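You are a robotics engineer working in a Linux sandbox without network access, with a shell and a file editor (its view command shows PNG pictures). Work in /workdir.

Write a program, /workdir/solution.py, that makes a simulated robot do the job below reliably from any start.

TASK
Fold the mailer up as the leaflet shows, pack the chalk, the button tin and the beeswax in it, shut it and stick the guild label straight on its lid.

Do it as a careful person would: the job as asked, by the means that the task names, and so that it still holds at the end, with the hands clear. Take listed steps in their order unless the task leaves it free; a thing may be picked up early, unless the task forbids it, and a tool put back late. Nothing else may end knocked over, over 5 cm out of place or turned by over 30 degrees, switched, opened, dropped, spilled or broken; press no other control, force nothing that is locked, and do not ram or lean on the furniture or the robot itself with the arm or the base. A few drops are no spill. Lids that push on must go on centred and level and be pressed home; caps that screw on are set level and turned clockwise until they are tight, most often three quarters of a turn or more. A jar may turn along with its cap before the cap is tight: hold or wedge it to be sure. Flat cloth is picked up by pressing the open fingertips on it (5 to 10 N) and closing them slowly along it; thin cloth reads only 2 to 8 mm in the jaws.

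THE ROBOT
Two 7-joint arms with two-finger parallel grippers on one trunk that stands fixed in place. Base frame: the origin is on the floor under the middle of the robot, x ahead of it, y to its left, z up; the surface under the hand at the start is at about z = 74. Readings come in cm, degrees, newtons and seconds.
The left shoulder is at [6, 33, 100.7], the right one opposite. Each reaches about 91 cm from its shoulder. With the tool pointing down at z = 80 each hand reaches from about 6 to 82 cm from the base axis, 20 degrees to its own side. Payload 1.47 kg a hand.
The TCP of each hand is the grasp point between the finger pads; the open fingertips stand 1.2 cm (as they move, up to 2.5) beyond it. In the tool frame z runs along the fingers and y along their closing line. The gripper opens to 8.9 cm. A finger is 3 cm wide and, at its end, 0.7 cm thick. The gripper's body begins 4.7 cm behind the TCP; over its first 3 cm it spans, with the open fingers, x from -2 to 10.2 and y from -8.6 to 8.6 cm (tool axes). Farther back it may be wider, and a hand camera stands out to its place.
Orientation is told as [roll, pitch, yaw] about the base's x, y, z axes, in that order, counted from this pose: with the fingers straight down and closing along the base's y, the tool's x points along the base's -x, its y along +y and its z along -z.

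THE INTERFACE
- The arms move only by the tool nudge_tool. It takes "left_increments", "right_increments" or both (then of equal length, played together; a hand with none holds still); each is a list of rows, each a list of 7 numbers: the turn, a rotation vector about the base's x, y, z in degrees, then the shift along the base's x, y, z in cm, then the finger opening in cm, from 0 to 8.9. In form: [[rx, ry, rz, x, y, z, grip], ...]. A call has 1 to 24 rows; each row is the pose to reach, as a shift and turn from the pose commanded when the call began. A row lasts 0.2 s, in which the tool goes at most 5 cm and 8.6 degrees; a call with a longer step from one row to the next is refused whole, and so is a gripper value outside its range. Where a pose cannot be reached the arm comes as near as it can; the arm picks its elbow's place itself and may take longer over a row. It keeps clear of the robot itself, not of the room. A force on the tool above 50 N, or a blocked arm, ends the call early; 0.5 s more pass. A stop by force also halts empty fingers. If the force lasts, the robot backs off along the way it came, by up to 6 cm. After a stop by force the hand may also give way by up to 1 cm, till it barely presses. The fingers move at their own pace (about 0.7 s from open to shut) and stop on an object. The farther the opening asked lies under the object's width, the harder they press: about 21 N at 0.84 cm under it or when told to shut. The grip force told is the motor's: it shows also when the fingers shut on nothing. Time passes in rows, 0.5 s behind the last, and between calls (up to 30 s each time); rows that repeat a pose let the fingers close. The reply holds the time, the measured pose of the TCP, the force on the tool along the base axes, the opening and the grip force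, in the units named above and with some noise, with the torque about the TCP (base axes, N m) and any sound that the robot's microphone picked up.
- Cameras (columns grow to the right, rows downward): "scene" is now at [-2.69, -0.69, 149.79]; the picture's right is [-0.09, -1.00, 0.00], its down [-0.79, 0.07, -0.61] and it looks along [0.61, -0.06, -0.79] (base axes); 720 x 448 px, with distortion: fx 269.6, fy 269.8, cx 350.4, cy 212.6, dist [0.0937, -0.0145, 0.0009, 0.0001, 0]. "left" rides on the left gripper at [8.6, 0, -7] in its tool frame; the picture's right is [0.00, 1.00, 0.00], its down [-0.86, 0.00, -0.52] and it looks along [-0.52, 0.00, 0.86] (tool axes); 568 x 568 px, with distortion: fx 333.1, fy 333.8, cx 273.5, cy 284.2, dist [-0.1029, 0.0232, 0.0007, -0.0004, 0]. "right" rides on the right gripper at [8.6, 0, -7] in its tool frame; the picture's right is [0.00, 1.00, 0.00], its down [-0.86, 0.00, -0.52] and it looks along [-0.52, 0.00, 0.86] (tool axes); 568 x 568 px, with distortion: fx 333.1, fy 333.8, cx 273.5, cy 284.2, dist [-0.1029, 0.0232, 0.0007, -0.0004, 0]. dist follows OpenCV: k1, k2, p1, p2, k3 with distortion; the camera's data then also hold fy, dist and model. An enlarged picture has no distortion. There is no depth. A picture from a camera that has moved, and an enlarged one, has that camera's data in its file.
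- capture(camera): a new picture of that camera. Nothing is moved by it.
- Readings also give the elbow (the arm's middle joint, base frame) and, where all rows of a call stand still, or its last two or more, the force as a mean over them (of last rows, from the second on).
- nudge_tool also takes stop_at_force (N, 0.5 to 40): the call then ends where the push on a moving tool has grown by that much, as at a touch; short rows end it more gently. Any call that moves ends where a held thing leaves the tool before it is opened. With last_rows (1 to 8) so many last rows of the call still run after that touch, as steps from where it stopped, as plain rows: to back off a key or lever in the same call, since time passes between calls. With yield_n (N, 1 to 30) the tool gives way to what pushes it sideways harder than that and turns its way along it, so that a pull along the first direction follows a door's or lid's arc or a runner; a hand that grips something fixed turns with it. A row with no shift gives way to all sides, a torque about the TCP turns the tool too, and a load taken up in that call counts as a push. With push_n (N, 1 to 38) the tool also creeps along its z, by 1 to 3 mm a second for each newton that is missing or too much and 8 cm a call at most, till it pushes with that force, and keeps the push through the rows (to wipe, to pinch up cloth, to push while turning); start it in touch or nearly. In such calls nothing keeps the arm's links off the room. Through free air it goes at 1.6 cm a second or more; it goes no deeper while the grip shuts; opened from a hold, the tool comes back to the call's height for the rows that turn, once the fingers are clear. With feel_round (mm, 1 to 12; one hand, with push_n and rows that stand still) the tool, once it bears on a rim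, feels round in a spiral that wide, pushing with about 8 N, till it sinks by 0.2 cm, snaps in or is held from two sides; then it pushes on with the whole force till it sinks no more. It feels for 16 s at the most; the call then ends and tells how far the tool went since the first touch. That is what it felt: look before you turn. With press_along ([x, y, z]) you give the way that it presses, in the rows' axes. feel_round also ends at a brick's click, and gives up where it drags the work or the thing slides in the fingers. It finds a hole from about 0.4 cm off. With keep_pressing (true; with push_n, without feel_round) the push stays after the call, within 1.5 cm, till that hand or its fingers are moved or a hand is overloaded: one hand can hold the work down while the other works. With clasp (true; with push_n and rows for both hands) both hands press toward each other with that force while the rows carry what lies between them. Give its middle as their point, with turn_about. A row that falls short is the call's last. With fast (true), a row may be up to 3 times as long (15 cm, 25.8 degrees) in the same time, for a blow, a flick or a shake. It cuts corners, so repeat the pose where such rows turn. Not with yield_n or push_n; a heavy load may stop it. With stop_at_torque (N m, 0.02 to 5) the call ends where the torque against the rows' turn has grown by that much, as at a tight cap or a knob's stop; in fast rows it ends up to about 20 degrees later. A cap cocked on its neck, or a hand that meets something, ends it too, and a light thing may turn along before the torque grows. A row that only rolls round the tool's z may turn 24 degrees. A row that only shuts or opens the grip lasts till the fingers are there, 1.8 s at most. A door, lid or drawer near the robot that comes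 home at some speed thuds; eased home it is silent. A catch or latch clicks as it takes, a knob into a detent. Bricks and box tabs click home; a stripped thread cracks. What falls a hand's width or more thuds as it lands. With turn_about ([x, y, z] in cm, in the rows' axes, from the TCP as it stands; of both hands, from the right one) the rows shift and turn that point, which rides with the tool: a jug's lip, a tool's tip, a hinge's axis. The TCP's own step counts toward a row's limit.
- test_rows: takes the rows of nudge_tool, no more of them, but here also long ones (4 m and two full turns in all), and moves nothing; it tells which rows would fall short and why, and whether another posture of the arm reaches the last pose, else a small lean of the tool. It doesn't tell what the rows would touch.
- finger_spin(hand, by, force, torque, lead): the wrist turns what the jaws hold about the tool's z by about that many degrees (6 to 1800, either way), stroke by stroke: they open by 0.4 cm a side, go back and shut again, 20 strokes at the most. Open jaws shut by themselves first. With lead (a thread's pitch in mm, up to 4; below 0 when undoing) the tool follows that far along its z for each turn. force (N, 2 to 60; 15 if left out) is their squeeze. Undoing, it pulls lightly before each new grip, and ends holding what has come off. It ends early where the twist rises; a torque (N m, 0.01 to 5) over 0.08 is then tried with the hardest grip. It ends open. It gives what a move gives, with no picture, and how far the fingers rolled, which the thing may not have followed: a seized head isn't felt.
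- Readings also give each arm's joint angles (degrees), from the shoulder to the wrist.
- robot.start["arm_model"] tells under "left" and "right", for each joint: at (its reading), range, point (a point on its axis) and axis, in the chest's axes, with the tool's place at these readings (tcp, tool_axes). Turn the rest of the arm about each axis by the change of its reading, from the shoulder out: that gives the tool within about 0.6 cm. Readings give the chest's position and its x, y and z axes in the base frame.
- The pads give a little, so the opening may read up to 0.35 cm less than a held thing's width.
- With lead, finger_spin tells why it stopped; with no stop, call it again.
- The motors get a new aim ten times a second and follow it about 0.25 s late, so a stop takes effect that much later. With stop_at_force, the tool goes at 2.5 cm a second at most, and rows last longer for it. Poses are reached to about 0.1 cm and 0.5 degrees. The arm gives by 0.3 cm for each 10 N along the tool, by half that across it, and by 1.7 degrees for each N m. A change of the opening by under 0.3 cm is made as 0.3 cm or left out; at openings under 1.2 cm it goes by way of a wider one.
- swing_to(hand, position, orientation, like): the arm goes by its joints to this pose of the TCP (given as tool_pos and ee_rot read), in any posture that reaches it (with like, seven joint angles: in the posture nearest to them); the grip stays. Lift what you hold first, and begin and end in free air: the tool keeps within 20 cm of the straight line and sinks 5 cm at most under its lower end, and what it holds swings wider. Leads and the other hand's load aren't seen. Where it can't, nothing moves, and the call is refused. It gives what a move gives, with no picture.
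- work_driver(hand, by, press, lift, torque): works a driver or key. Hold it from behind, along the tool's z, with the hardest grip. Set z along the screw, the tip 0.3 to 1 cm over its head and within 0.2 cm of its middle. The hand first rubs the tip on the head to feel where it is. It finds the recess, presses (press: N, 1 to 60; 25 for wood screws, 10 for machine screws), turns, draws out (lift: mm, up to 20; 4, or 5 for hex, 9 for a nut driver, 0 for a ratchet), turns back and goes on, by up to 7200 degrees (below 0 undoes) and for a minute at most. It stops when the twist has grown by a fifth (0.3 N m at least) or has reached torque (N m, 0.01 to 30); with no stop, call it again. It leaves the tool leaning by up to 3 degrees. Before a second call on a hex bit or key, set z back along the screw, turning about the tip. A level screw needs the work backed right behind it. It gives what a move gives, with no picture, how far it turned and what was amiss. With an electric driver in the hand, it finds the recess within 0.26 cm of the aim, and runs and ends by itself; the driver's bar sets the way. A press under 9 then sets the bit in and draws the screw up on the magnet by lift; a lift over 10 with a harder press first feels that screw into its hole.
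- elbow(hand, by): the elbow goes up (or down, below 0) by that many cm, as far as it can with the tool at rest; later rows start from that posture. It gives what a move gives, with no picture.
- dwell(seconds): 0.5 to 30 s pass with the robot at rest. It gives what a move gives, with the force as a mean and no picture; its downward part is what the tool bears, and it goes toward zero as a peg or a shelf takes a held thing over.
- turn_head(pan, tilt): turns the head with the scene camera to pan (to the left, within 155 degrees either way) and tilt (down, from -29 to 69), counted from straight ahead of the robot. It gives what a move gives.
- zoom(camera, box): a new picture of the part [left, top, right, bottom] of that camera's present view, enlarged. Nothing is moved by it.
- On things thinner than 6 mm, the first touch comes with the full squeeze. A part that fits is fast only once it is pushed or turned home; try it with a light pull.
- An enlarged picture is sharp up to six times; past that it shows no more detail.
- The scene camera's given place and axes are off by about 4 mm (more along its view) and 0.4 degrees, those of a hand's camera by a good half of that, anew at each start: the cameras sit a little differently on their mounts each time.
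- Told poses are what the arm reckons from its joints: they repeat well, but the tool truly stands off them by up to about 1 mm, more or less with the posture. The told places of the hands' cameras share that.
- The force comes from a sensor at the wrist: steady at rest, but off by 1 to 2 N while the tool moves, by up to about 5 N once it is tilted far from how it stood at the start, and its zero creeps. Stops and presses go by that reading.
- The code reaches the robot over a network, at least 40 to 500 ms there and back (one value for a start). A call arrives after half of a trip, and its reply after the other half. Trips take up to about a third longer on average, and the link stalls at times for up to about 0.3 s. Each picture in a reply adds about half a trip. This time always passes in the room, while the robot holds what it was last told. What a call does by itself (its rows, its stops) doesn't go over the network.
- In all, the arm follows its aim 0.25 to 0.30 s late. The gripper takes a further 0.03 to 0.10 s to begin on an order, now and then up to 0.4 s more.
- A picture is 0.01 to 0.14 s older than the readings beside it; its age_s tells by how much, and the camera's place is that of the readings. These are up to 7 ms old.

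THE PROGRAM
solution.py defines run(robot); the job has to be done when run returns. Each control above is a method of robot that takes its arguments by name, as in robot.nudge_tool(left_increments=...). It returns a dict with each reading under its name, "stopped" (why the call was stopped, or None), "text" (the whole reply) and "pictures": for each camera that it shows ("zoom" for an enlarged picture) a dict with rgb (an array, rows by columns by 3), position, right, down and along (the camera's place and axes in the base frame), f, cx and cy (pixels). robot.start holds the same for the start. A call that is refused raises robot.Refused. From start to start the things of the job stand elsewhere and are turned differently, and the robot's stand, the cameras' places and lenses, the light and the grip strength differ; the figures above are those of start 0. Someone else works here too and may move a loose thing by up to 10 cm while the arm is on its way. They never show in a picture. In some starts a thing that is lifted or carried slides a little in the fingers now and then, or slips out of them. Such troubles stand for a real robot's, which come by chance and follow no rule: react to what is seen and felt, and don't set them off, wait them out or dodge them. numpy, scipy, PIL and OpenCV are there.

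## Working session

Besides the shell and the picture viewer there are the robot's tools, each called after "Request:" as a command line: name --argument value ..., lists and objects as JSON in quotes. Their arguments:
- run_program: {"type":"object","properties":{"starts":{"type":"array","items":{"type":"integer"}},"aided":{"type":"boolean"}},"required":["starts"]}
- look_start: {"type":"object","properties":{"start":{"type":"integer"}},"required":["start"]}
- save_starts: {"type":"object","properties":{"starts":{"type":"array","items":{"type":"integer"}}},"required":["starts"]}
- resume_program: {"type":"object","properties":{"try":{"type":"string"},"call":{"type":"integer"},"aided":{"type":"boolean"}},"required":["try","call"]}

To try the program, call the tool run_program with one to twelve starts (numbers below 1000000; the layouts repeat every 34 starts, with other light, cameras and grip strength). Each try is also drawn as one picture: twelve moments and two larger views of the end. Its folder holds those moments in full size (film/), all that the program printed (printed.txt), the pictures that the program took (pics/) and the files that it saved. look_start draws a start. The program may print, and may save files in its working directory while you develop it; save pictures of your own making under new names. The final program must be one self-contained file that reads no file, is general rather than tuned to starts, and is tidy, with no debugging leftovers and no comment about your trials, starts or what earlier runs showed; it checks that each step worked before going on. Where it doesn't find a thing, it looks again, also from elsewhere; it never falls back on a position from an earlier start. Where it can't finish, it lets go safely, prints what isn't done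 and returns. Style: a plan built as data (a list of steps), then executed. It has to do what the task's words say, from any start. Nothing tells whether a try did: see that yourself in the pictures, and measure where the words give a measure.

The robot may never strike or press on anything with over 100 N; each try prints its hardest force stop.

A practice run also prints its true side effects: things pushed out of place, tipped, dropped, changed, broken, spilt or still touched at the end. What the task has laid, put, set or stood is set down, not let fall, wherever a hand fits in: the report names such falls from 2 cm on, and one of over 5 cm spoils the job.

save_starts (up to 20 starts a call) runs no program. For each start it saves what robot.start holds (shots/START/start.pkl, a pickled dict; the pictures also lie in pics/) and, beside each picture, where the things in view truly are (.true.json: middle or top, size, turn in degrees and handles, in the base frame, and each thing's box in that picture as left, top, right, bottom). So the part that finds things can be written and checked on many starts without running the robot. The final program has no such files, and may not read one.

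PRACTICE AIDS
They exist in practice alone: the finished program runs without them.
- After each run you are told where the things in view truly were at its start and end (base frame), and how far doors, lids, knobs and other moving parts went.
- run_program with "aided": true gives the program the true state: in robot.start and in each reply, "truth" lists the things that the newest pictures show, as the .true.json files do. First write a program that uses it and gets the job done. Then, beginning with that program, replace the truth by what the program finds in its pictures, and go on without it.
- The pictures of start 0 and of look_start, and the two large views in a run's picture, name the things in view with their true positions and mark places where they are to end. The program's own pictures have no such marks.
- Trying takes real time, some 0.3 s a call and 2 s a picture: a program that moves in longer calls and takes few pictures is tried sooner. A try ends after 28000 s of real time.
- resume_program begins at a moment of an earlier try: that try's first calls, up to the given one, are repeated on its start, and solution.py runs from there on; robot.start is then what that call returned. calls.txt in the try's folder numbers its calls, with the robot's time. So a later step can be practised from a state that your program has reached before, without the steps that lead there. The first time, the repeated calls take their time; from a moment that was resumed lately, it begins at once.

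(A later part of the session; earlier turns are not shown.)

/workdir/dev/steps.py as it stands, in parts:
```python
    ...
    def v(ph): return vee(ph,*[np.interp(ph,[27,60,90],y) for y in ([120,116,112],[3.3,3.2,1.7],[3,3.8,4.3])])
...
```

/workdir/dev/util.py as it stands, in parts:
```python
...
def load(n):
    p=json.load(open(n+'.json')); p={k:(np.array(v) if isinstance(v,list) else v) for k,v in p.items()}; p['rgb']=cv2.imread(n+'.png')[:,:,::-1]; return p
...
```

```bash
cd /workdir; for f in e11 e12 e13 e14 e15 e16 e17 e21 e22 e23; do echo "## $f"; cat dev/$f.py; done; echo; cat dev/dry dev/mk dev/pr dev/sheet dev/n dev/util.py dev/geo.py dev/layouts.py
```

```text
## e11
def run(robot):
    g,L,R=setup(robot); k=variant(2)
    if not dry(g):
        g.B=Box((52.87,1.6),-90.4)
        w=[(18,7.5,14,0,0,0,0)]; together(g,{L:w,R:w}); L.tidy(); R.tidy(); w=[(18,7.5,.5),(18,7.5,0)]; together(g,{L:w,R:w})
        w=[(18,-.3,0),(18,.2,0),(18,.2,12)]; together(g,{L:w,R:w},step=1.2); rebox(g)
    together(g,{R:[(7,2,8,0,35,0,4),(-3,1.4,1)],L:[(12,-13,10,0,-7,90,0),(8,-13,8)]})
    R.press(26); fold_front(g,L,(143,158)[k]); L.go((22,-8,14)); rebox(g); R.unpress()
    together(g,{R:[(4,2,12,10,10,30),(10,-4,13,30,-10,90,4.5)],L:[(20,2,14,20,0,90,0),(14,8.2,10,35,0)]}); R.tidy(); L.tidy()
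    pinch_front(g,R); L.go((5,8.2,1.6,40)); set_back(g,L,R); release_front(g,R); rebox(g)
    together(g,{R:[(14.8,-1.5,10,45,0,90,4),(14.8,-1.5,1.8)],L:[(18,18,16,0,0,90,8.9),(8,24,14)]})
    R.press(22); fold_back(g,L,(152,160)[k]); L.go((18,11,25)); rebox(g); look(g,'a',g.B(0,0,4),22); L.tidy(); R.unpress()
    together(g,{R:[(14,-3,12,30,-10,90,4.5)],L:[(22,0,18,30,0,90,0)]}); R.tidy(); pinch_front(g,R); R.go(on_front(90,dz=-.1)); hint(g,fw=90); rebox(g)
    ear(g,L,-1); ear(g,L,1); rebox(g); look(g,'b',g.B(0,0,4),22)
    L.go((24,0,10,45,0,90,0)); L.tidy(); fold_side(g,L,R); L.go((20,0,14)); rebox(g); look(g,'c',g.B(0,0,4),22)
## e12
def run(robot):
    g,L,R=setup(robot); k=1
    if dry(g): hint(g,fw=80,bw=18); together(g,{R:[(14.8,-1.5,10,45,0,90,4),(14.8,-1.5,1.8)],L:[(18,18,16,0,0,90,8.9),(8,24,14)]}); L.tidy(); R.tidy()
    R.press(22); fold_back(g,L,(152,160)[k]); L.go((18,11,25)); rebox(g); look(g,'a',g.B(0,0,4),22); L.tidy(); R.unpress()
    together(g,{R:[(14,-3,12,30,-10,90,4.5)],L:[(22,0,18,30,0,90,0)]}); R.tidy(); pinch_front(g,R); R.go(on_front(90,dz=-.1)); hint(g,fw=90); rebox(g)
    ear(g,L,-1); ear(g,L,1); rebox(g); look(g,'b',g.B(0,0,4),22)
    L.go((24,0,10,45,0,90,0)); L.tidy(); fold_side(g,L,R); L.go((20,0,14)); rebox(g); look(g,'c',g.B(0,0,4),22)
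## e13
def side(g,W,Hd):
    W.go((22,0,14,30,0,90,0)); W.tidy(); rebox(g); ear(g,W,-1); ear(g,W,1)
    W.go((24,0,10,45,0,90,0)); fold_side(g,W,Hd); W.go((18,-2,14)); rebox(g); look(g,W.h+'c',g.B(0,0,4),20)
def run(robot):
    g,L,R=setup(robot)
    if dry(g): hint(g,fw=80,bw=80); together(g,{R:[(14.8,-1.5,10,45,0,90,4),(14.8,-1.5,1.8)],L:[(2,11,25,0,0,90,0)]}); L.tidy(); R.tidy()
    pinch_lid(g,L); R.unpress(); side(g,R,L)
    release_lid(g,L); together(g,{L:[(22,5,24,30,0,90,0)],R:[(20,0,22,20,0,60,4),(14,8,26,35,10,90,7)]}); R.tidy(); rebox(g)
    pinch_lid(g,R,84); side(g,L,R); release_lid(g,R); R.go((20,8,26)); rebox(g); look(g,'d',g.B(0,0,4),20)
## e14
def run(robot):
    g,L,R=setup(robot); g.B=Box((45.8,1.3),-88.9)
    if dry(g): hint(g,fw=80,bw=90); together(g,{R:[(8.9,-1.6,10.7,0,0,0,0)],L:[on_lid(91)]}); L.tidy(); R.tidy()
    roll_side(g,R); look(g,'c',g.B(0,0,4),16)
## e15
def run(robot):
    g,L,R=setup(robot); g.cmd['right'][2]=0
    roll_side(g,L); seat(g,L); need(g,liw=80); R.go(on_side(),on_side(3.5),on_side(3.5))
    together(g,{L:[(9,-2,9),(16,-4,14)],R:[(9,-2,9),(16,-4,14)]}); rebox(g); look(g,'c',g.B(0,0,4),16)
## e16
def run(robot):
    g,L,R=setup(robot)
    if dry(g): hint(g,fw=90,bw=90,row=90,rwt=90,riw=90,rfe=90,rbe=90); together(g,{L:[(12,-9,14,0,0,0,0)],R:[(16,-4,14,0,-35,0,3.5)]})
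    together(g,{L:[(22,0,14,30,0,90,0)],R:[(9,-2,12,0,-20,0,3.5)]}); L.tidy(); R.tidy()
    R.go(on_side(3.5)); R.go(on_side()); R.go(on_side(dz=-.4)); R.rep('held'); rebox(g)
    ear2(g,L,-1); ear2(g,L,1); L.go((19,1,7,45,0,90)); rebox(g)
    together(g,{R:[on_side(tilt=4),on_side(tilt=9)],L:[(26,0,7,45,0,90,0),(25,0,4)]}); L.go((25,0,1.4),(21.5,0,1.4)); L.rep('under')
    R.go(on_side(tilt=4),on_side(),on_side(dz=-.3),turn=3); hint(g,low=12,lwt=4,liw=4); L.rep('on finger')
    outer_up(g,L); roll_side(g,L); seat(g,L); R.go(on_side(),on_side(3.5),on_side(3.5))
    together(g,{L:[(9,-2,9),(16,-4,14)],R:[(9,-2,9),(16,-4,14)]}); rebox(g); look(g,'c',g.B(0,0,4),16)
## e17
def run(robot):
    g,L,R=setup(robot)
    if dry(g): hint(g,fw=90,bw=90,row=90,rwt=90,riw=90,rfe=90,rbe=90,low=90,lwt=90,liw=90,lfe=90,lbe=90); together(g,{L:[(16,-4,14,0,-33,0,3.5)],R:[(16,-4,14,0,-20,0,3.5)]})
    together(g,{L:[(22,0,24,0,0,90,5)],R:[on_rim(3,0,7)]}); R.tidy(); L.tidy(); L.go((22,3,26,0,0,270)); hold_rim(g,R); rebox(g)
    tuck(g,L); L.go((24,0,24,30,0,270,0),(24,0,24,30,0,90,0),(18,2,20,60,0,90,0)); L.tidy(); rebox(g); wing(g,L)
    L.go((18,-3,15,20,-20,30,3),on_rim(3,0,7)); L.tidy(); hold_rim(g,L); free_rim(g,R); R.go((18,-3,15,20,-20,30,3),(19,3,15,65,0,90,0)); R.tidy(); rebox(g); wing(g,R)
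    look(g,'w',g.B(0,0,6),20); free_rim(g,L); together(g,{L:[(20,-8,14)],R:[(16,3,24,20,0,90,4.6)]}); rebox(g); shut(g,R)
    R.go((18,0,20)); rebox(g); look(g,'shut',g.B(0,0,4),16); g.dwell(20); rebox(g)
## e21
def run(robot):
    g,L,R=setup(robot); c=A(55.4,-39.6,81.6); F=Box(c,-74); g.B=Box((46.1,1.6),-89.4); g.carry=True
    def lab(tag): t=g.truth.get('guild label',{}); f=g.truth.get('label feeder',{}); print(tag,(F.R.T@g.force('right')).round(1),(F.R.T@g.r['right_wrist_torque']).round(2),g.r['right_width'],t.get('centre'),t.get('foot_top_z'),t.get('tilt'),t.get('yaw'),f.get('centre'))
    def at(p,r=-.28,G=0,v=0,z=0): return edge(F,v-1-r*cs(p)[0],z+7.58+r*cs(p)[1],p,G)
    def to(d=(0,0,0),a=0,say=True):
        T=rv(Q[:,2],a)@Q; g.go('right',tcp(tip+F.d(*d),T),T,turn=2,step=.3)
        if say: lab(f'{d} {a}')
    def free():
        to((0,-.3,.3)); f=np.linalg.norm(g.force('right'))<4
        if f: g.by('right',F.d(0,-3,3),step=1); lab('away'); peek(g,'left',c+F.d(0,-3,4),'a8',6)
        else: to(say=False)
        return f
    for pitch,r in ((30,-.25),(20,-.25),(12,-.25),(4,-.25)):
        print('pitch',pitch,r)
        g.move(right=[at(pitch,r+.6,2.5,z=-.3),at(pitch,r,G=1),at(pitch,r),at(pitch,r),at(pitch,r)]); lab('shut')
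        p,Q,_=at(pitch,r); tip=p+Q[:,2]*2.45
        if free(): return
        for a in (8,-8,14):
            to(a=a); to()
            if free(): return
        g.move(right=[at(pitch,r,G=2.5)]*3)
## e22
def run(robot):
    g,L,R=setup(robot); B=g.B=Box((46.1,1.6),-89.4); g.carry=True
    def lab(tag):
        t=g.truth.get('guild label',{}); c=B.R.T@(A(*t.get('centre',B.c))-B.c)
        print(tag,'R',R.F(),'L',L.F(),g.r['right_width'],c.round(1),t.get('foot_top_z'),t.get('tilt'),t.get('yaw'),'lid',g.truth.get('mailer lid',{}).get('now'))
    if dry(g):
        hint(g,fw=90,bw=90,row=90,rwt=90,riw=90,rfe=90,rbe=90,low=90,lwt=90,liw=90,lfe=90,lbe=90,lid=90,tuck=90,llw=90,rlw=90); fly(g,'right',*edge(Box((55.4,-39.6),-74),-4,11,30,0,1)[:2])
    g.cmd['right'][2]=0; g.by('right',(0,0,8)); g.grip('left',0)
    fly(g,'left',*L.pose((12,4,20,35,0,90,0))[:2])
    F=Box(B(1,.15),B.yaw-2); fly(g,'right',*edge(F,-.75,16,30,0)[:2]); g.cap('scene'); lab('over'); look(g,'a0',B(0,0,12),12); g.cap('right','a1')
    g.move(right=[edge(F,-.75,9,30,0)]); g.move(right=[edge(F,-.75,7.2,30,0)],step=.4); look(g,'a2',B(0,0,6),12); lab('down')
    L.go((2,2.3,10,25,15),(-1,2.3,7.6)); L.go((-1,2.3,6.3),step=.3); lab('touch'); L.go((-1,2.3,6.),step=.2); look(g,'a3',B(0,0,6),12); lab('press')
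    g.move(right=[edge(F,-.75,7.5,30,.8)]*3); lab('open')
    for d in (.5,1,2,4): g.move(right=[edge(F,-.75-d*.87,7.5+d*.5,30,.8)],step=.4); lab(f'back {d}')
    look(g,'a4',B(0,0,6),12); g.by('right',(-2,-4,4)); g.by('right',(0,-16,6)); L.go((-1,2.3,9)); look(g,'a5',B(0,0,6),12); lab('free')
    L.go((4,0,9,0,0,0)); 
    for u in (1,-1.8,3.8):
        for v in (2.15,.15,-1.85):
            L.go((-u,v,7.5,0,0,90),(-u,v,6.6)); L.go((-u,v,6.05),step=.2); lab(f'{u} {v}'); L.go((-u,v,7.5))
    L.go((14,0,14)); look(g,'a6',B(0,0,6),12); lab('end')
## e23
def run(robot):
    g,L,R=setup(robot); B=g.B
    if dry(g): hint(g,fw=90,bw=90,row=90,rwt=90,riw=90,rfe=90,rbe=90,low=90,lwt=90,liw=90,lfe=90,lbe=90); together(g,{L:[(16,-4,14,0,-33,0,3.5)],R:[(16,-4,14,0,-20,0,3.5)]})
    R.go((24,-4,18)); L.go((24,-2,20,0,-10,30,7))
    def held(F,lv,G,dv=0,T=np.eye(3),z=0,up=0):
        Q=F.R@T@rx(lv)@down(90); return F(0,0,z+up)+F.R@T@A(0,dv,.85)-Q[:,2]*tip_len(G),Q,G
    def say(tag,n):
        t=g.truth.get(n,{}); print(tag,L.F(),g.r['left_width'],(B.R.T@(A(*t.get('centre',B.c))-B.c)).round(1),t.get('yaw'),t.get('tilt'),g.truth.get('mailer',{}).get('centre'))
    for n,c,yaw,w,lv,dv,u,v,tilt in (('button tin',(59.6,41.2),-45,4.6,20,0,-4.7,1.6,15),('beeswax',(65.1,22.5),-67,4.2,20,0,4.9,1.6,15),('chalk',(74.9,25.7),-28,3.8,8,-1.4,0,-.4,0)):
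        F=Box(c,yaw); g.move(left=[held(F,lv,7,dv,up=13)]); L.tidy(); g.cap('left',n[:3]+'0'); g.move(left=[held(F,lv,7,dv,up=3),held(F,lv,7,dv)],step=3)
        g.move(left=[held(F,lv,w+.3,dv)]+[held(F,lv,w-.8,dv)]*3); say('grip',n); g.carry=True; G=w-.8
        g.move(left=[held(F,lv,G,dv,up=2),held(F,lv,G,dv,up=11)]); P=Box(B(u,v),B.yaw); T=ry(-np.sign(u)*tilt); z=.28+w/2*cs(tilt)[1]
        side=Box(B(-25,-1),B.yaw+15); g.move(left=[held(side,lv,G,dv,up=11),held(Box(B(-12,-1),B.yaw),lv,G,dv,T,z,10),held(Box(B(u,-.5),B.yaw),lv,G,dv,T,z,9),held(P,lv,G,dv,T,z,6)]); say('over',n)
        g.move(left=[held(P,lv,G,dv,T,z,.6)],step=1.5); say('near',n); g.move(left=[held(P,lv,G,dv,T,z,0)],step=.3); say('down',n); g.carry=False
        g.move(left=[held(P,lv,w+.7,dv,T,z,0)]*3); say('open',n); look(g,n[:3]+'1',B(0,0,2),13)
        g.move(left=[held(P,lv,w+.7,dv,T,z,2.5)],step=1); say('up',n); g.move(left=[held(P,lv,w+.7,dv,T,z,6),held(Box(B(u,-1),B.yaw),lv,w+.7,dv,T,z,10),held(side,lv,w+.7,dv,up=12)])
    look(g,'z',B(0,0,2),13)
    for n in ('button tin','beeswax','chalk'): say(n,n)

#!/usr/bin/env python3
"dry [x y yaw] : kinematic dry run of solution.py; prints clearances per call"
import sys,pickle,os; sys.path.insert(0,'/workdir/dev'); sys.path.insert(0,'/workdir')
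from geo import *
import geo
st=pickle.load(open('/workdir/shots/2/start.pkl','rb'))
class Fake:
    class Refused(Exception): pass
    dry=True
    def __init__(s,c,yaw):
        s.B=Box(c,yaw); s.k={h:Kin(ARM_MODEL[h],A(0,0,100.71)) for h in H}; s.q={h:np.radians(st[h+'_joint angles']) for h in H}
        s.p={h:[A(*st[h+'_tool_pos']),rpy(st[h+'_ee_rot']),8.87] for h in H}; s.t=0; s.n=0; s.ang={}; s.start=s.reply(); s.start['arm_model']=ARM_MODEL; s.tag=''
    def reply(s,**k):
        r=dict(clock=round(s.t,1),stopped=None,text='',pictures={c:st['pictures']['scene' if c=='zoom' else c] for c in ('scene','left','right','zoom')}); r['chest position']=[0,0,100.71]
        for h in H: r.update({h+'_tool_pos':list(s.p[h][0]),h+'_ee_rot':list(to_rpy(s.p[h][1])),h+'_width':s.p[h][2],h+'_ft_force':[0,0,0],h+'_grasp_force':0,h+'_wrist_torque':[0,0,0],h+'_joint angles':list(np.degrees(s.q[h]).round())})
        r['truth']=[dict(name='mailer',centre=list(s.B.c),yaw=s.B.yaw,tilt=0)]; return r
    def check(s,w,hs):
        bs={h:world(*s.p[h]) for h in H}; cl={h:cloud(bs[h]) for h in H}
        def low(k,v): w[k]=min(w.get(k,v),v)
        low('hh',min(dist(bs['left'],*cl['right']),dist(bs['right'],*cl['left'])))
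        X,N=panels(s.B,s.ang)
        for h in hs:
            m=~np.isin(cl[h][1],('pad','back')); i=cl[h][0][m,2].argmin(); low(h[0]+'table',(round(float(cl[h][0][m][i,2]-74),1),str(cl[h][1][m][i])))
            low(h[0]+'card',dist(bs[h],X,N,('pad','back')))
    def nudge_tool(s,**k):
        hs=[h for h in H if h+'_increments' in k]; p0={h:list(s.p[h]) for h in hs}; w={}; n=len(k[hs[0]+'_increments']); assert n<=24
        for i in range(n):
            for h in hs:
                r=k[h+'_increments'][i]; p=p0[h][0]+r[3:6]; R=Rot.from_rotvec(r[:3],degrees=True).as_matrix()@p0[h][1]
                assert np.linalg.norm(p-s.p[h][0])<=5.001
                s.p[h]=[p,R,r[6]]; q,e=s.k[h].track(p,R,s.q[h]); mg=np.degrees(np.minimum(q-s.k[h].lim[:,0],s.k[h].lim[:,1]-q)); j=np.degrees(np.abs(q-s.q[h]).max()); s.q[h]=q
                if e>6e-3: w[h[0]+'REACH']=(round(float(e*30),1),)
                if mg.min()<4: w[h[0]+'JOINT']=(int(mg.argmin()+1),round(mg.min()))
                if j>40: w[h[0]+'JUMP']=(round(j),)
            if i%2==0 or i==n-1: s.check(w,hs)
        s.t+=n*.2+.7; s.n+=1
        w={a:b for a,b in w.items() if a.upper()[1:]==a[1:] or b[0]<(2 if a=='hh' else 1)}
        if w: print(f'    #{s.n} t={s.t:.0f}',*[f'{a}{b}' for a,b in w.items()])
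        return s.reply()
    def swing_to(s,hand,position,orientation,like=None):
        s.p[hand][:2]=[A(*position),rpy(orientation)]; s.q[hand]=s.k[hand].ik(*s.p[hand][:2],np.radians(like) if like else s.q[hand])[0]; s.t+=4; s.n+=1; return s.reply()
    def dwell(s,seconds): s.t+=seconds+.5; s.n+=1; return s.reply()
    def capture(s,**k): s.t+=.5; s.n+=1; return s.reply()
    zoom=turn_head=capture
    def draw(s): draw(s.B,s.ang,[s.p[h] for h in H])
a=[float(x) for x in sys.argv[1:]] or [48.5,1.6,-90]
os.makedirs('/tmp/dry',exist_ok=True); os.chdir('/tmp/dry')
import solution
f=Fake(a[:2],a[2]); solution.Arm.rep=lambda s,tag='':print(tag) if tag!='' else None; solution.run(f); print('time',round(f.t),'calls',f.n)
#!/bin/bash
cd /workdir; cat dev/lib.py "$@" > solution.py; python3 -m py_compile solution.py && echo ok
#!/bin/bash
cd /workdir; d=$(ls -d runs/${1}* | tail -1); grep -v '^ *$' $d/printed.txt | cut -c1-${2:-260}
#!/usr/bin/env python3
import sys,glob,os; sys.path.insert(0,'/workdir/dev')
from util import *
a=sys.argv[1:]
d=sorted(glob.glob('/workdir/runs/*'))[-1]
if os.path.isdir('/workdir/runs/'+a[0]): d='/workdir/runs/'+a.pop(0)
elif a[0].isdigit() and len(a[0])==3: d=glob.glob('/workdir/runs/'+a.pop(0)+'_*')[0]
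cols,w=int(a[0]),int(a[1]); names=[]
for p in a[2:]: names+=sorted(glob.glob(d+'/'+p+'.png'))
sheet(names,'/tmp/s.png',cols,w); print(d,len(names))
#!/bin/bash
ls /workdir/runs | tail -1
import sys; sys.path.insert(0,'/workdir/dev')
from lib import *
def load(n):
    p=json.load(open(n+'.json')); p={k:(np.array(v) if isinstance(v,list) else v) for k,v in p.items()}; p['rgb']=cv2.imread(n+'.png')[:,:,::-1]; return p
def ortho(p,c,yaw,ur,vr,z,res=20):
    u=np.arange(ur[0],ur[1],1/res); v=np.arange(vr[1],vr[0],-1/res); U,V=np.meshgrid(u,v)
    X=np.stack([U,V,0*U],-1).reshape(-1,3)@rz(yaw).T+[c[0],c[1],z]
    q=project(p,X).reshape(*U.shape,2).astype(np.float32)
    return cv2.remap(np.ascontiguousarray(p['rgb'][:,:,::-1]),q[...,0],q[...,1],cv2.INTER_CUBIC)
def grid(im,ur,vr,res,stp=1):
    for u in range(int(ur[0]),int(ur[1])+1,stp):
        x=int((u-ur[0])*res); cv2.putText(im,str(u),(x-6,10),0,.35,(255,255,255))
        for v in range(int(vr[0]),int(vr[1])+1,stp):
            y=int((vr[1]-v)*res); cv2.circle(im,(x,y),1,(255,0,0) if u%5 or v%5 else (0,255,0),-1)
    for v in range(int(vr[0]),int(vr[1])+1,stp): cv2.putText(im,str(v),(0,int((vr[1]-v)*res)+4),0,.35,(255,255,255))
    return im
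def sheet(names,out,cols=3,w=480):
    ims=[]
    for n in names:
        im=cv2.imread(n); im=cv2.resize(im,(w,int(w*im.shape[0]/im.shape[1])),interpolation=cv2.INTER_AREA)
        cv2.putText(im,n.split('/')[-1][:-4],(4,16),0,.55,(0,255,255),2); ims.append(im)
    rows=[]
    for i in range(0,len(ims),cols):
        r=ims[i:i+cols]; h=max(x.shape[0] for x in r)
        r=[np.pad(x,((0,h-x.shape[0]),(0,0),(0,0))) for x in r]; r=np.hstack(r); rows.append(np.pad(r,((0,0),(0,cols*w-r.shape[1]),(0,0))))
    cv2.imwrite(out,np.vstack(rows))
import sys; sys.path.insert(0,'/workdir/dev')
from lib import *
def hand_boxes(g):
    "(name, centre, half, R) in the tool frame"
    t=tip_len(g); I=np.eye(3); out=[]
    for s in (-1,1):
        out+=[('pad',A(0,s*(g/2+.325),t-2),A(1.6,.325,2),I),('back',A(0,s*(g/2+.96),t-3),A(.8,.31,2.15),I)]
        a=A(0,s*(g/2+1.3),t-4.7); b=A(0,s*2.0,-7.7)
        def link(a,b,w,hx): 
            z=unit(b-a); return ('link',(a+b)/2,A(hx,w,np.linalg.norm(b-a)/2+w*.6),np.column_stack([[1,0,0],np.cross(z,[1,0,0]),z]))
        c=A(0,s*(g/2+4.3),t-6.3)
        out+=[link(a,b,.55,1.6),link(a,c,.7,.9),link(c,A(0,s*3.5,-9.2),.7,.9)]
    out+=[('palm',A(0,0,-7.2),A(2.6,4.6,2.5),I),('body',A(0,0,-12),A(3.6,3.9,3),I),('cam',A(9.6,0,-8.7),A(2.1,2.1,1.4),ry(-31)),
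          ('stalk',A(6.3,0,-11.5),A(3.6,1.5,.6),ry(-25)),('bbox',A(-4.7,0,-11.5),A(1.3,2,2.5),I),('wrist',A(0,0,-22),A(3.9,3.9,7),I)]
    return out
CUBE=np.array([[x,y,z] for x in np.linspace(-1,1,5) for y in np.linspace(-1,1,5) for z in np.linspace(-1,1,5) if max(abs(x),abs(y),abs(z))==1])
def world(p,R,g): return [(n,p+R@c,h,R@Q) for n,c,h,Q in hand_boxes(g)]
def cloud(bs): return np.vstack([(CUBE*h)@Q.T+c for n,c,h,Q in bs]),np.repeat([b[0] for b in bs],len(CUBE))
def dist(bs,X,names=None,skip=()):
    best=(99,'','')
    for n,c,h,Q in bs:
        if n in skip: continue
        d=np.abs((X-c)@Q)-h; d=np.linalg.norm(np.maximum(d,0),axis=1)+np.minimum(d.max(1),0); i=d.argmin()
        if d[i]<best[0]: best=(round(float(d[i]),1),n,str(names[i]) if names is not None else '')
    return best
def poly_pts(P,d=.35):
    P=np.array(P,float); lo,hi=P.min(0),P.max(0); G=np.array([[x,y] for x in np.arange(lo[0],hi[0],.7) for y in np.arange(lo[1],hi[1],.7)])
    G=G[[cv2.pointPolygonTest(P.astype(np.float32),tuple(map(float,q)),False)>=0 for q in G]]
    E=[a+(b-a)*t for a,b in zip(P,np.roll(P,-1,0)) for t in np.arange(0,1,d/max(np.linalg.norm(b-a),d))]
    return np.vstack([G,E])
PAN={'fw':(None,(0,-5.15),(-1,0),[(-9,-5.15),(9,-5.15),(9,-11.25),(-9,-11.25)]),'bw':(None,(0,5.15),(1,0),[(-9.1,5.15),(9.1,5.15),(9.1,11.3),(-9.1,11.3)]),
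 'lid':('bw',(0,11.3),(1,0),[(-8.3,11.3),(8.3,11.3),(8.3,21.3),(-8.3,21.3)]),'tuck':('lid',(0,21.3),(1,0),[(-7.8,21.3),(7.8,21.3),(7.8,25.3),(6.3,26.8),(-6.3,26.8),(-7.8,25.3)])}
for n,s in (('l',-1),('r',1)):
    m=lambda P:[(s*u,v) for u,v in P]; ax=(0,-s)
    PAN[n+'fe']=('fw',(s*8.9,0),ax,m([(8.9,-5.5),(13.5,-5.5),(13.9,-5.9),(13.9,-9.55),(11.4,-11),(8.9,-11.1)]))
    PAN[n+'be']=('bw',(s*9.1,0),ax,m([(9.1,5.5),(13.5,5.5),(13.9,5.9),(13.9,9.55),(11.4,11),(9.1,11.1)]))
    PAN[n+'ow']=(None,(s*9.3,0),ax,m([(9.3,-5.3),(15.45,-5.3),(15.45,5.3),(9.3,5.3)]))
    PAN[n+'wt']=(n+'ow',(s*15.45,0),ax,m([(15.45,-5.1),(16.1,-5.1),(16.1,5.1),(15.45,5.1)]))
    PAN[n+'iw']=(n+'wt',(s*16.1,0),ax,m([(16.1,-5),(22.1,-4.65),(22.1,-.95),(22.4,-.95),(22.4,.95),(22.1,.95),(22.1,4.65),(16.1,5)]))
    PAN[n+'lw']=('lid',(s*8.3,0),ax,m([(8.3,11.5),(10.5,12),(12.3,13.4),(13.5,15.8),(13.5,18.9),(8.4,20.5)]))
PTS={k:poly_pts(v[3]) for k,v in PAN.items()}
def fold(k,X,ang):
    while k:
        par,o,ax,_=PAN[k]; o=A(*o,.14); X=(X-o)@rv([*ax,0],ang.get(k,0)).T+o; k=par
    return X
def panels(B,ang):
    X=[fold(k,np.c_[P,np.full(len(P),.14)],ang) for k,P in PTS.items()]
    return np.vstack(X)@B.R.T+B.c,np.repeat(list(PTS),[len(x) for x in X])
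def draw(B,ang,hands,name='/tmp/s.png',sc=9):
    X,_=panels(B,ang); sets=[(X,(200,150,255))]+[(cloud(world(*h))[0],c) for h,c in zip(hands,((255,200,0),(0,255,0)))]
    ims=[]
    for i,j,o in ((0,1,25),(0,2,4),(1,2,4)):
        im=np.zeros((50*sc,54*sc,3),np.uint8)
        for P,c in sets:
            Q=(P-B.c)@B.R
            for x,y in zip((Q[:,i]+27)*sc,(50-o-Q[:,j])*sc): cv2.circle(im,(int(x),int(y)),1,c,-1)
        ims.append(im)
    cv2.imwrite(name,np.hstack(ims))
import json,glob
def layout(i):
    out={}
    for f in sorted(glob.glob(f'/workdir/shots/{i}/pics/*.true.json')):
        d=json.load(open(f))
        for t in (d if isinstance(d,list) else d.get('things',d)): out.setdefault(t['name'],t)
    return out
```

View /workdir/start0/pics/000_scene.png

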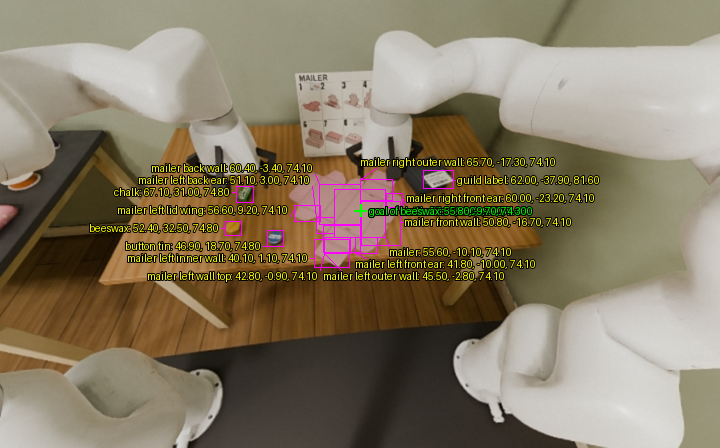

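```bash
cd /workdir; ls runs/041*; head -c 900 runs/041*/calls.txt; echo; grep -h '>>' runs/0[2-6]*/printed.txt | sed 's/[0-9.]\+/N/g' | cut -c1-200 | sort | uniq -c | sort -rn | head -24; for r in 029 039 041 042; do echo $r; grep -h '^box' runs/$r*/printed.txt | cut -c1-150; done
```

```text
c.json
c.png
calls.txt
film
film.png
joints.txt
pics
printed.txt
solution.py
1 0.2 s capture
2 2.9 s nudge_tool
3 6.3 s swing_to
4 8.8 s nudge_tool
5 13.0 s nudge_tool
6 13.2 s capture
7 17.1 s nudge_tool
8 18.9 s nudge_tool
9 21.0 s nudge_tool
10 24.1 s nudge_tool
11 28.1 s nudge_tool
12 31.7 s dwell
13 34.0 s nudge_tool
14 36.4 s nudge_tool
15 36.5 s capture
16 37.6 s nudge_tool
17 38.5 s nudge_tool
18 43.5 s nudge_tool
19 46.8 s swing_to
20 48.5 s nudge_tool
21 49.8 s nudge_tool
22 51.2 s nudge_tool
23 53.1 s nudge_tool
24 55.9 s nudge_tool
25 58.0 s dwell
26 59.7 s nudge_tool
27 60.5 s nudge_tool
28 62.2 s nudge_tool
29 64.0 s nudge_tool
30 64.9 s nudge_tool
31 66.1 s nudge_tool
32 67.2 s nudge_tool
33 67.3 s capture
34 70.6 s nudge_tool
35 70.7 s capture
36 72.7 s nudge_tool
37 75.1 s nudge_tool
38 79.6 s nudge_tool
39 83.8 s nudge_tool
40 88.4 s nudge_tool
41 90.1 s nudge_tool
42 93.7 s dwell
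43 96.7 s nudge_tool
44 96.8 s capture
45 99.4 s nudge_tool
46 10
     15    >>  stops so far: N, the hardest at N N
     14    >> stopped in row N (right hand): the held thing left the tool; the commanded 
      7    >> stopped in row N (left hand): the force on the tool passed its limit at N 
      2    >> stopped in row N (left hand): the force on the tool passed its limit at N
      2    >>  left hand out of reach, approached as far as the arm can: row N (row N: the arm is stretched; short by N cm and N degrees)
      2    >>  heard: click
      1    >> stopped in row N (right hand): the force on the tool passed its limit at N stops so far: N, the hardest at N N
      1    >> stopped in row N (left hand): the held thing left the tool; the commanded p heard: thud
      1    >> stopped in row N (left hand): the held thing left the tool; the commanded p
      1    >> stopped in row N (left hand): the force on the tool passed its limit at N left hand out of reach, approached as far as the arm can: row N (row N: the arm would meet the other arm; short by N cm 
      1    >> stopped in row N (left hand): the force on the tool passed its limit at N  stops so far: N, the hardest at N N
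      1    >> stopped in row N (left hand): the force on the tool passed its limit at N  left hand out of reach, approached as far as the arm can: row N (row N: the arm would meet the other arm; short by N cm
      1    >> stopped in row N (left hand): the force on the tool changed by as much as w
      1    >> stopped in row N (left hand): the arm was blocked (hand on the other arm); 
      1    >>  right hand out of reach, approached as far as the arm can: row N (row N: the arm would meet the other arm; short by N cm and N degrees) the left forearm leant on something, up to N N
      1    >>  right hand out of reach, approached as far as the arm can: row N (row N: the arm is stretched; short by N cm and N degrees)
      1    >>  left hand out of reach, approached as far as the arm can: row N (row N: the arm would meet the other arm; short by N cm and N degrees)
      1    >>  left hand out of reach, approached as far as the arm can: row N (row N: joint N at its end (N is at the shoulder); short by N cm and N degrees)
      1    >>  heard: thud
029
box [45.6  1.3] -88.9 bw=80 fw=78 llw=1 rbe=-6 rfe=-17 tf=1
box [45.6  1.4] -88.9 bw=76 fw=90 lfe=-17 lid=1 rbe=-6 rfe=-17
box [45.5  1.4] -88.9 fw=90 lbe=79 lfe=86 rfe=-17
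box [45.5  1.5] -88.9 bw=68 fw=90 lfe=86 liw=67 lwt=38 rbe=-6 rfe=-17 row=1
039
box [45.9  1.4] -89.5 fw=90 lfe=-17 llw=1 low=1 lid=0 rfe=89 riw=87 rlw=1 row=90 rwt=92
041
box [46.   1.7] -89.5 lfe=89 liw=86 llw=1 low=90 lwt=94 rfe=89 riw=88 rlw=1 row=90 rwt=91
042
box [46.1  1.7] -89.5 bw=90 fw=90 liw=86 lwt=94 lid=0 rfe=90 riw=89 rlw=1 row=90 rwt=91
box [46.1  1.8] -89.5 bw=90 fw=90 liw=86 llw=1 lid=2 rfe=90 riw=89 rlw=1 row=90 rwt=92 tf=59
box [46.2  1.7] -89.5 bw=90 fw=90 lbe=90 lfe=90 liw=86 llw=89 low=90 lwt=94 lid=-1 rlw=1 rwt=90 tf=59
box [46.2  1.7] -89.5 lbe=89 lfe=89 liw=86 llw=89 low=90 lwt=93 lid=-1 rlw=89 rwt=90 tf=59
box [46.1  1.6] -89.4 lbe=90 lfe=89 liw=86 llw=89 low=90 lwt=93 riw=89 rlw=89 row=90 rwt=90
box [46.1  1.6] -89.4 lbe=90 lfe=89 liw=86 llw=89 low=90 lwt=93 riw=89 rlw=89 row=90 rwt=90
```

```bash
cd /workdir; python3 - <<'E'
import pickle
st=pickle.load(open('shots/5/start.pkl','rb'))
print([k for k in st]); print({k:(v if k!='rgb' else v.shape) for k,v in st['pictures']['scene'].items()})
import numpy as np
P=np.array([[*pickle.load(open(f'shots/{i}/start.pkl','rb'))[h+'_tool_pos']] for i in range(34) for h in ('left','right')]).reshape(34,2,3)
print(P.min(0),P.max(0))
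E
cat runs/063*/*0.json | head -c 700; echo; cat runs/063*/z.json; grep -n "ear\|under\|seat\|outer" runs/039*/printed.txt | cut -c1-200 | head -20; ls runs/039*
```

```text
['stopped', 'text', 'clock', 'left_tool_pos', 'left_ee_rot', 'left_ft_force', 'left_wrist_torque', 'left_width', 'left_grasp_force', 'left_joint angles', 'left_elbow', 'right_tool_pos', 'right_ee_rot', 'right_ft_force', 'right_wrist_torque', 'right_width', 'right_grasp_force', 'right_joint angles', 'right_elbow', 'chest position', 'chest axes', 'head pan, tilt', 'pictures', 'arm_model']
{'position': array([ -2.32,  -0.16, 150.25]), 'right': array([-0.0198, -0.9998,  0.    ]), 'down': array([-0.7545,  0.015 , -0.6561]), 'along': array([ 0.656 , -0.013 , -0.7547]), 'f': 270.8, 'cx': 350.4, 'cy': 212.6, 'fy': 271.1, 'dist': array([ 0.0937, -0.0145,  0.0009,  0.0001,  0.    ]), 'model': 'radial', 'age_s': 0.049, 'rgb': (448, 720, 3)}
[[ 31.84  14.15  98.86]
 [ 36.49 -30.94  98.06]] [[ 57.63  63.59 108.59]
 [ 56.17  -5.22 108.35]]
{"position": [54.84, 18.15, 93.38], "right": [-0.3902, 0.9208, -0.0015], "down": [0.5807, 0.2474, 0.7756], "along": [0.7146, 0.3018, -0.6312], "f": 333.1, "cx": 273.5, "cy": 284.2, "fy": 333.8, "dist": [-0.1029, 0.0232, 0.0007, -0.0004, 0.0], "model": "radial", "age_s": 0.106}{"position": [51.76, 33.42, 93.38], "right": [-0.7075, 0.7067, 0.0], "down": [0.4429, 0.4434, 0.7792], "along": [0.5506, 0.5514, -0.6267], "f": 333.1, "cx": 273.5, "cy": 284.2, "fy": 333.8, "dist": [-0.1029, 0.0232, 0.0007, -0.0004, 0.0], "model": "radial", "age_s": 0.091}{"position": [69.64, 15.93, 95.45], "right": [-0.8834, 0.4686, -0.0001], "down": [0.3637, 0.6858, 0.6305], "along": [0.2955, 0.5569, -0.7763], "f": 33
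{"position": [-2.57, -0.5, 149.95], "right": [-0.0648, -0.9979, 0.0], "down": [-0.7786, 0.0506, -0.6254], "along": [0.6241, -0.0405, -0.7803], "f": 2453.9, "cx": 512.4, "cy": -8.3, "age_s": 0.102}11:   >>  heard: click
c.json
c.png
calls.txt
film
film.png
joints.txt
pics
printed.txt
solution.py
```

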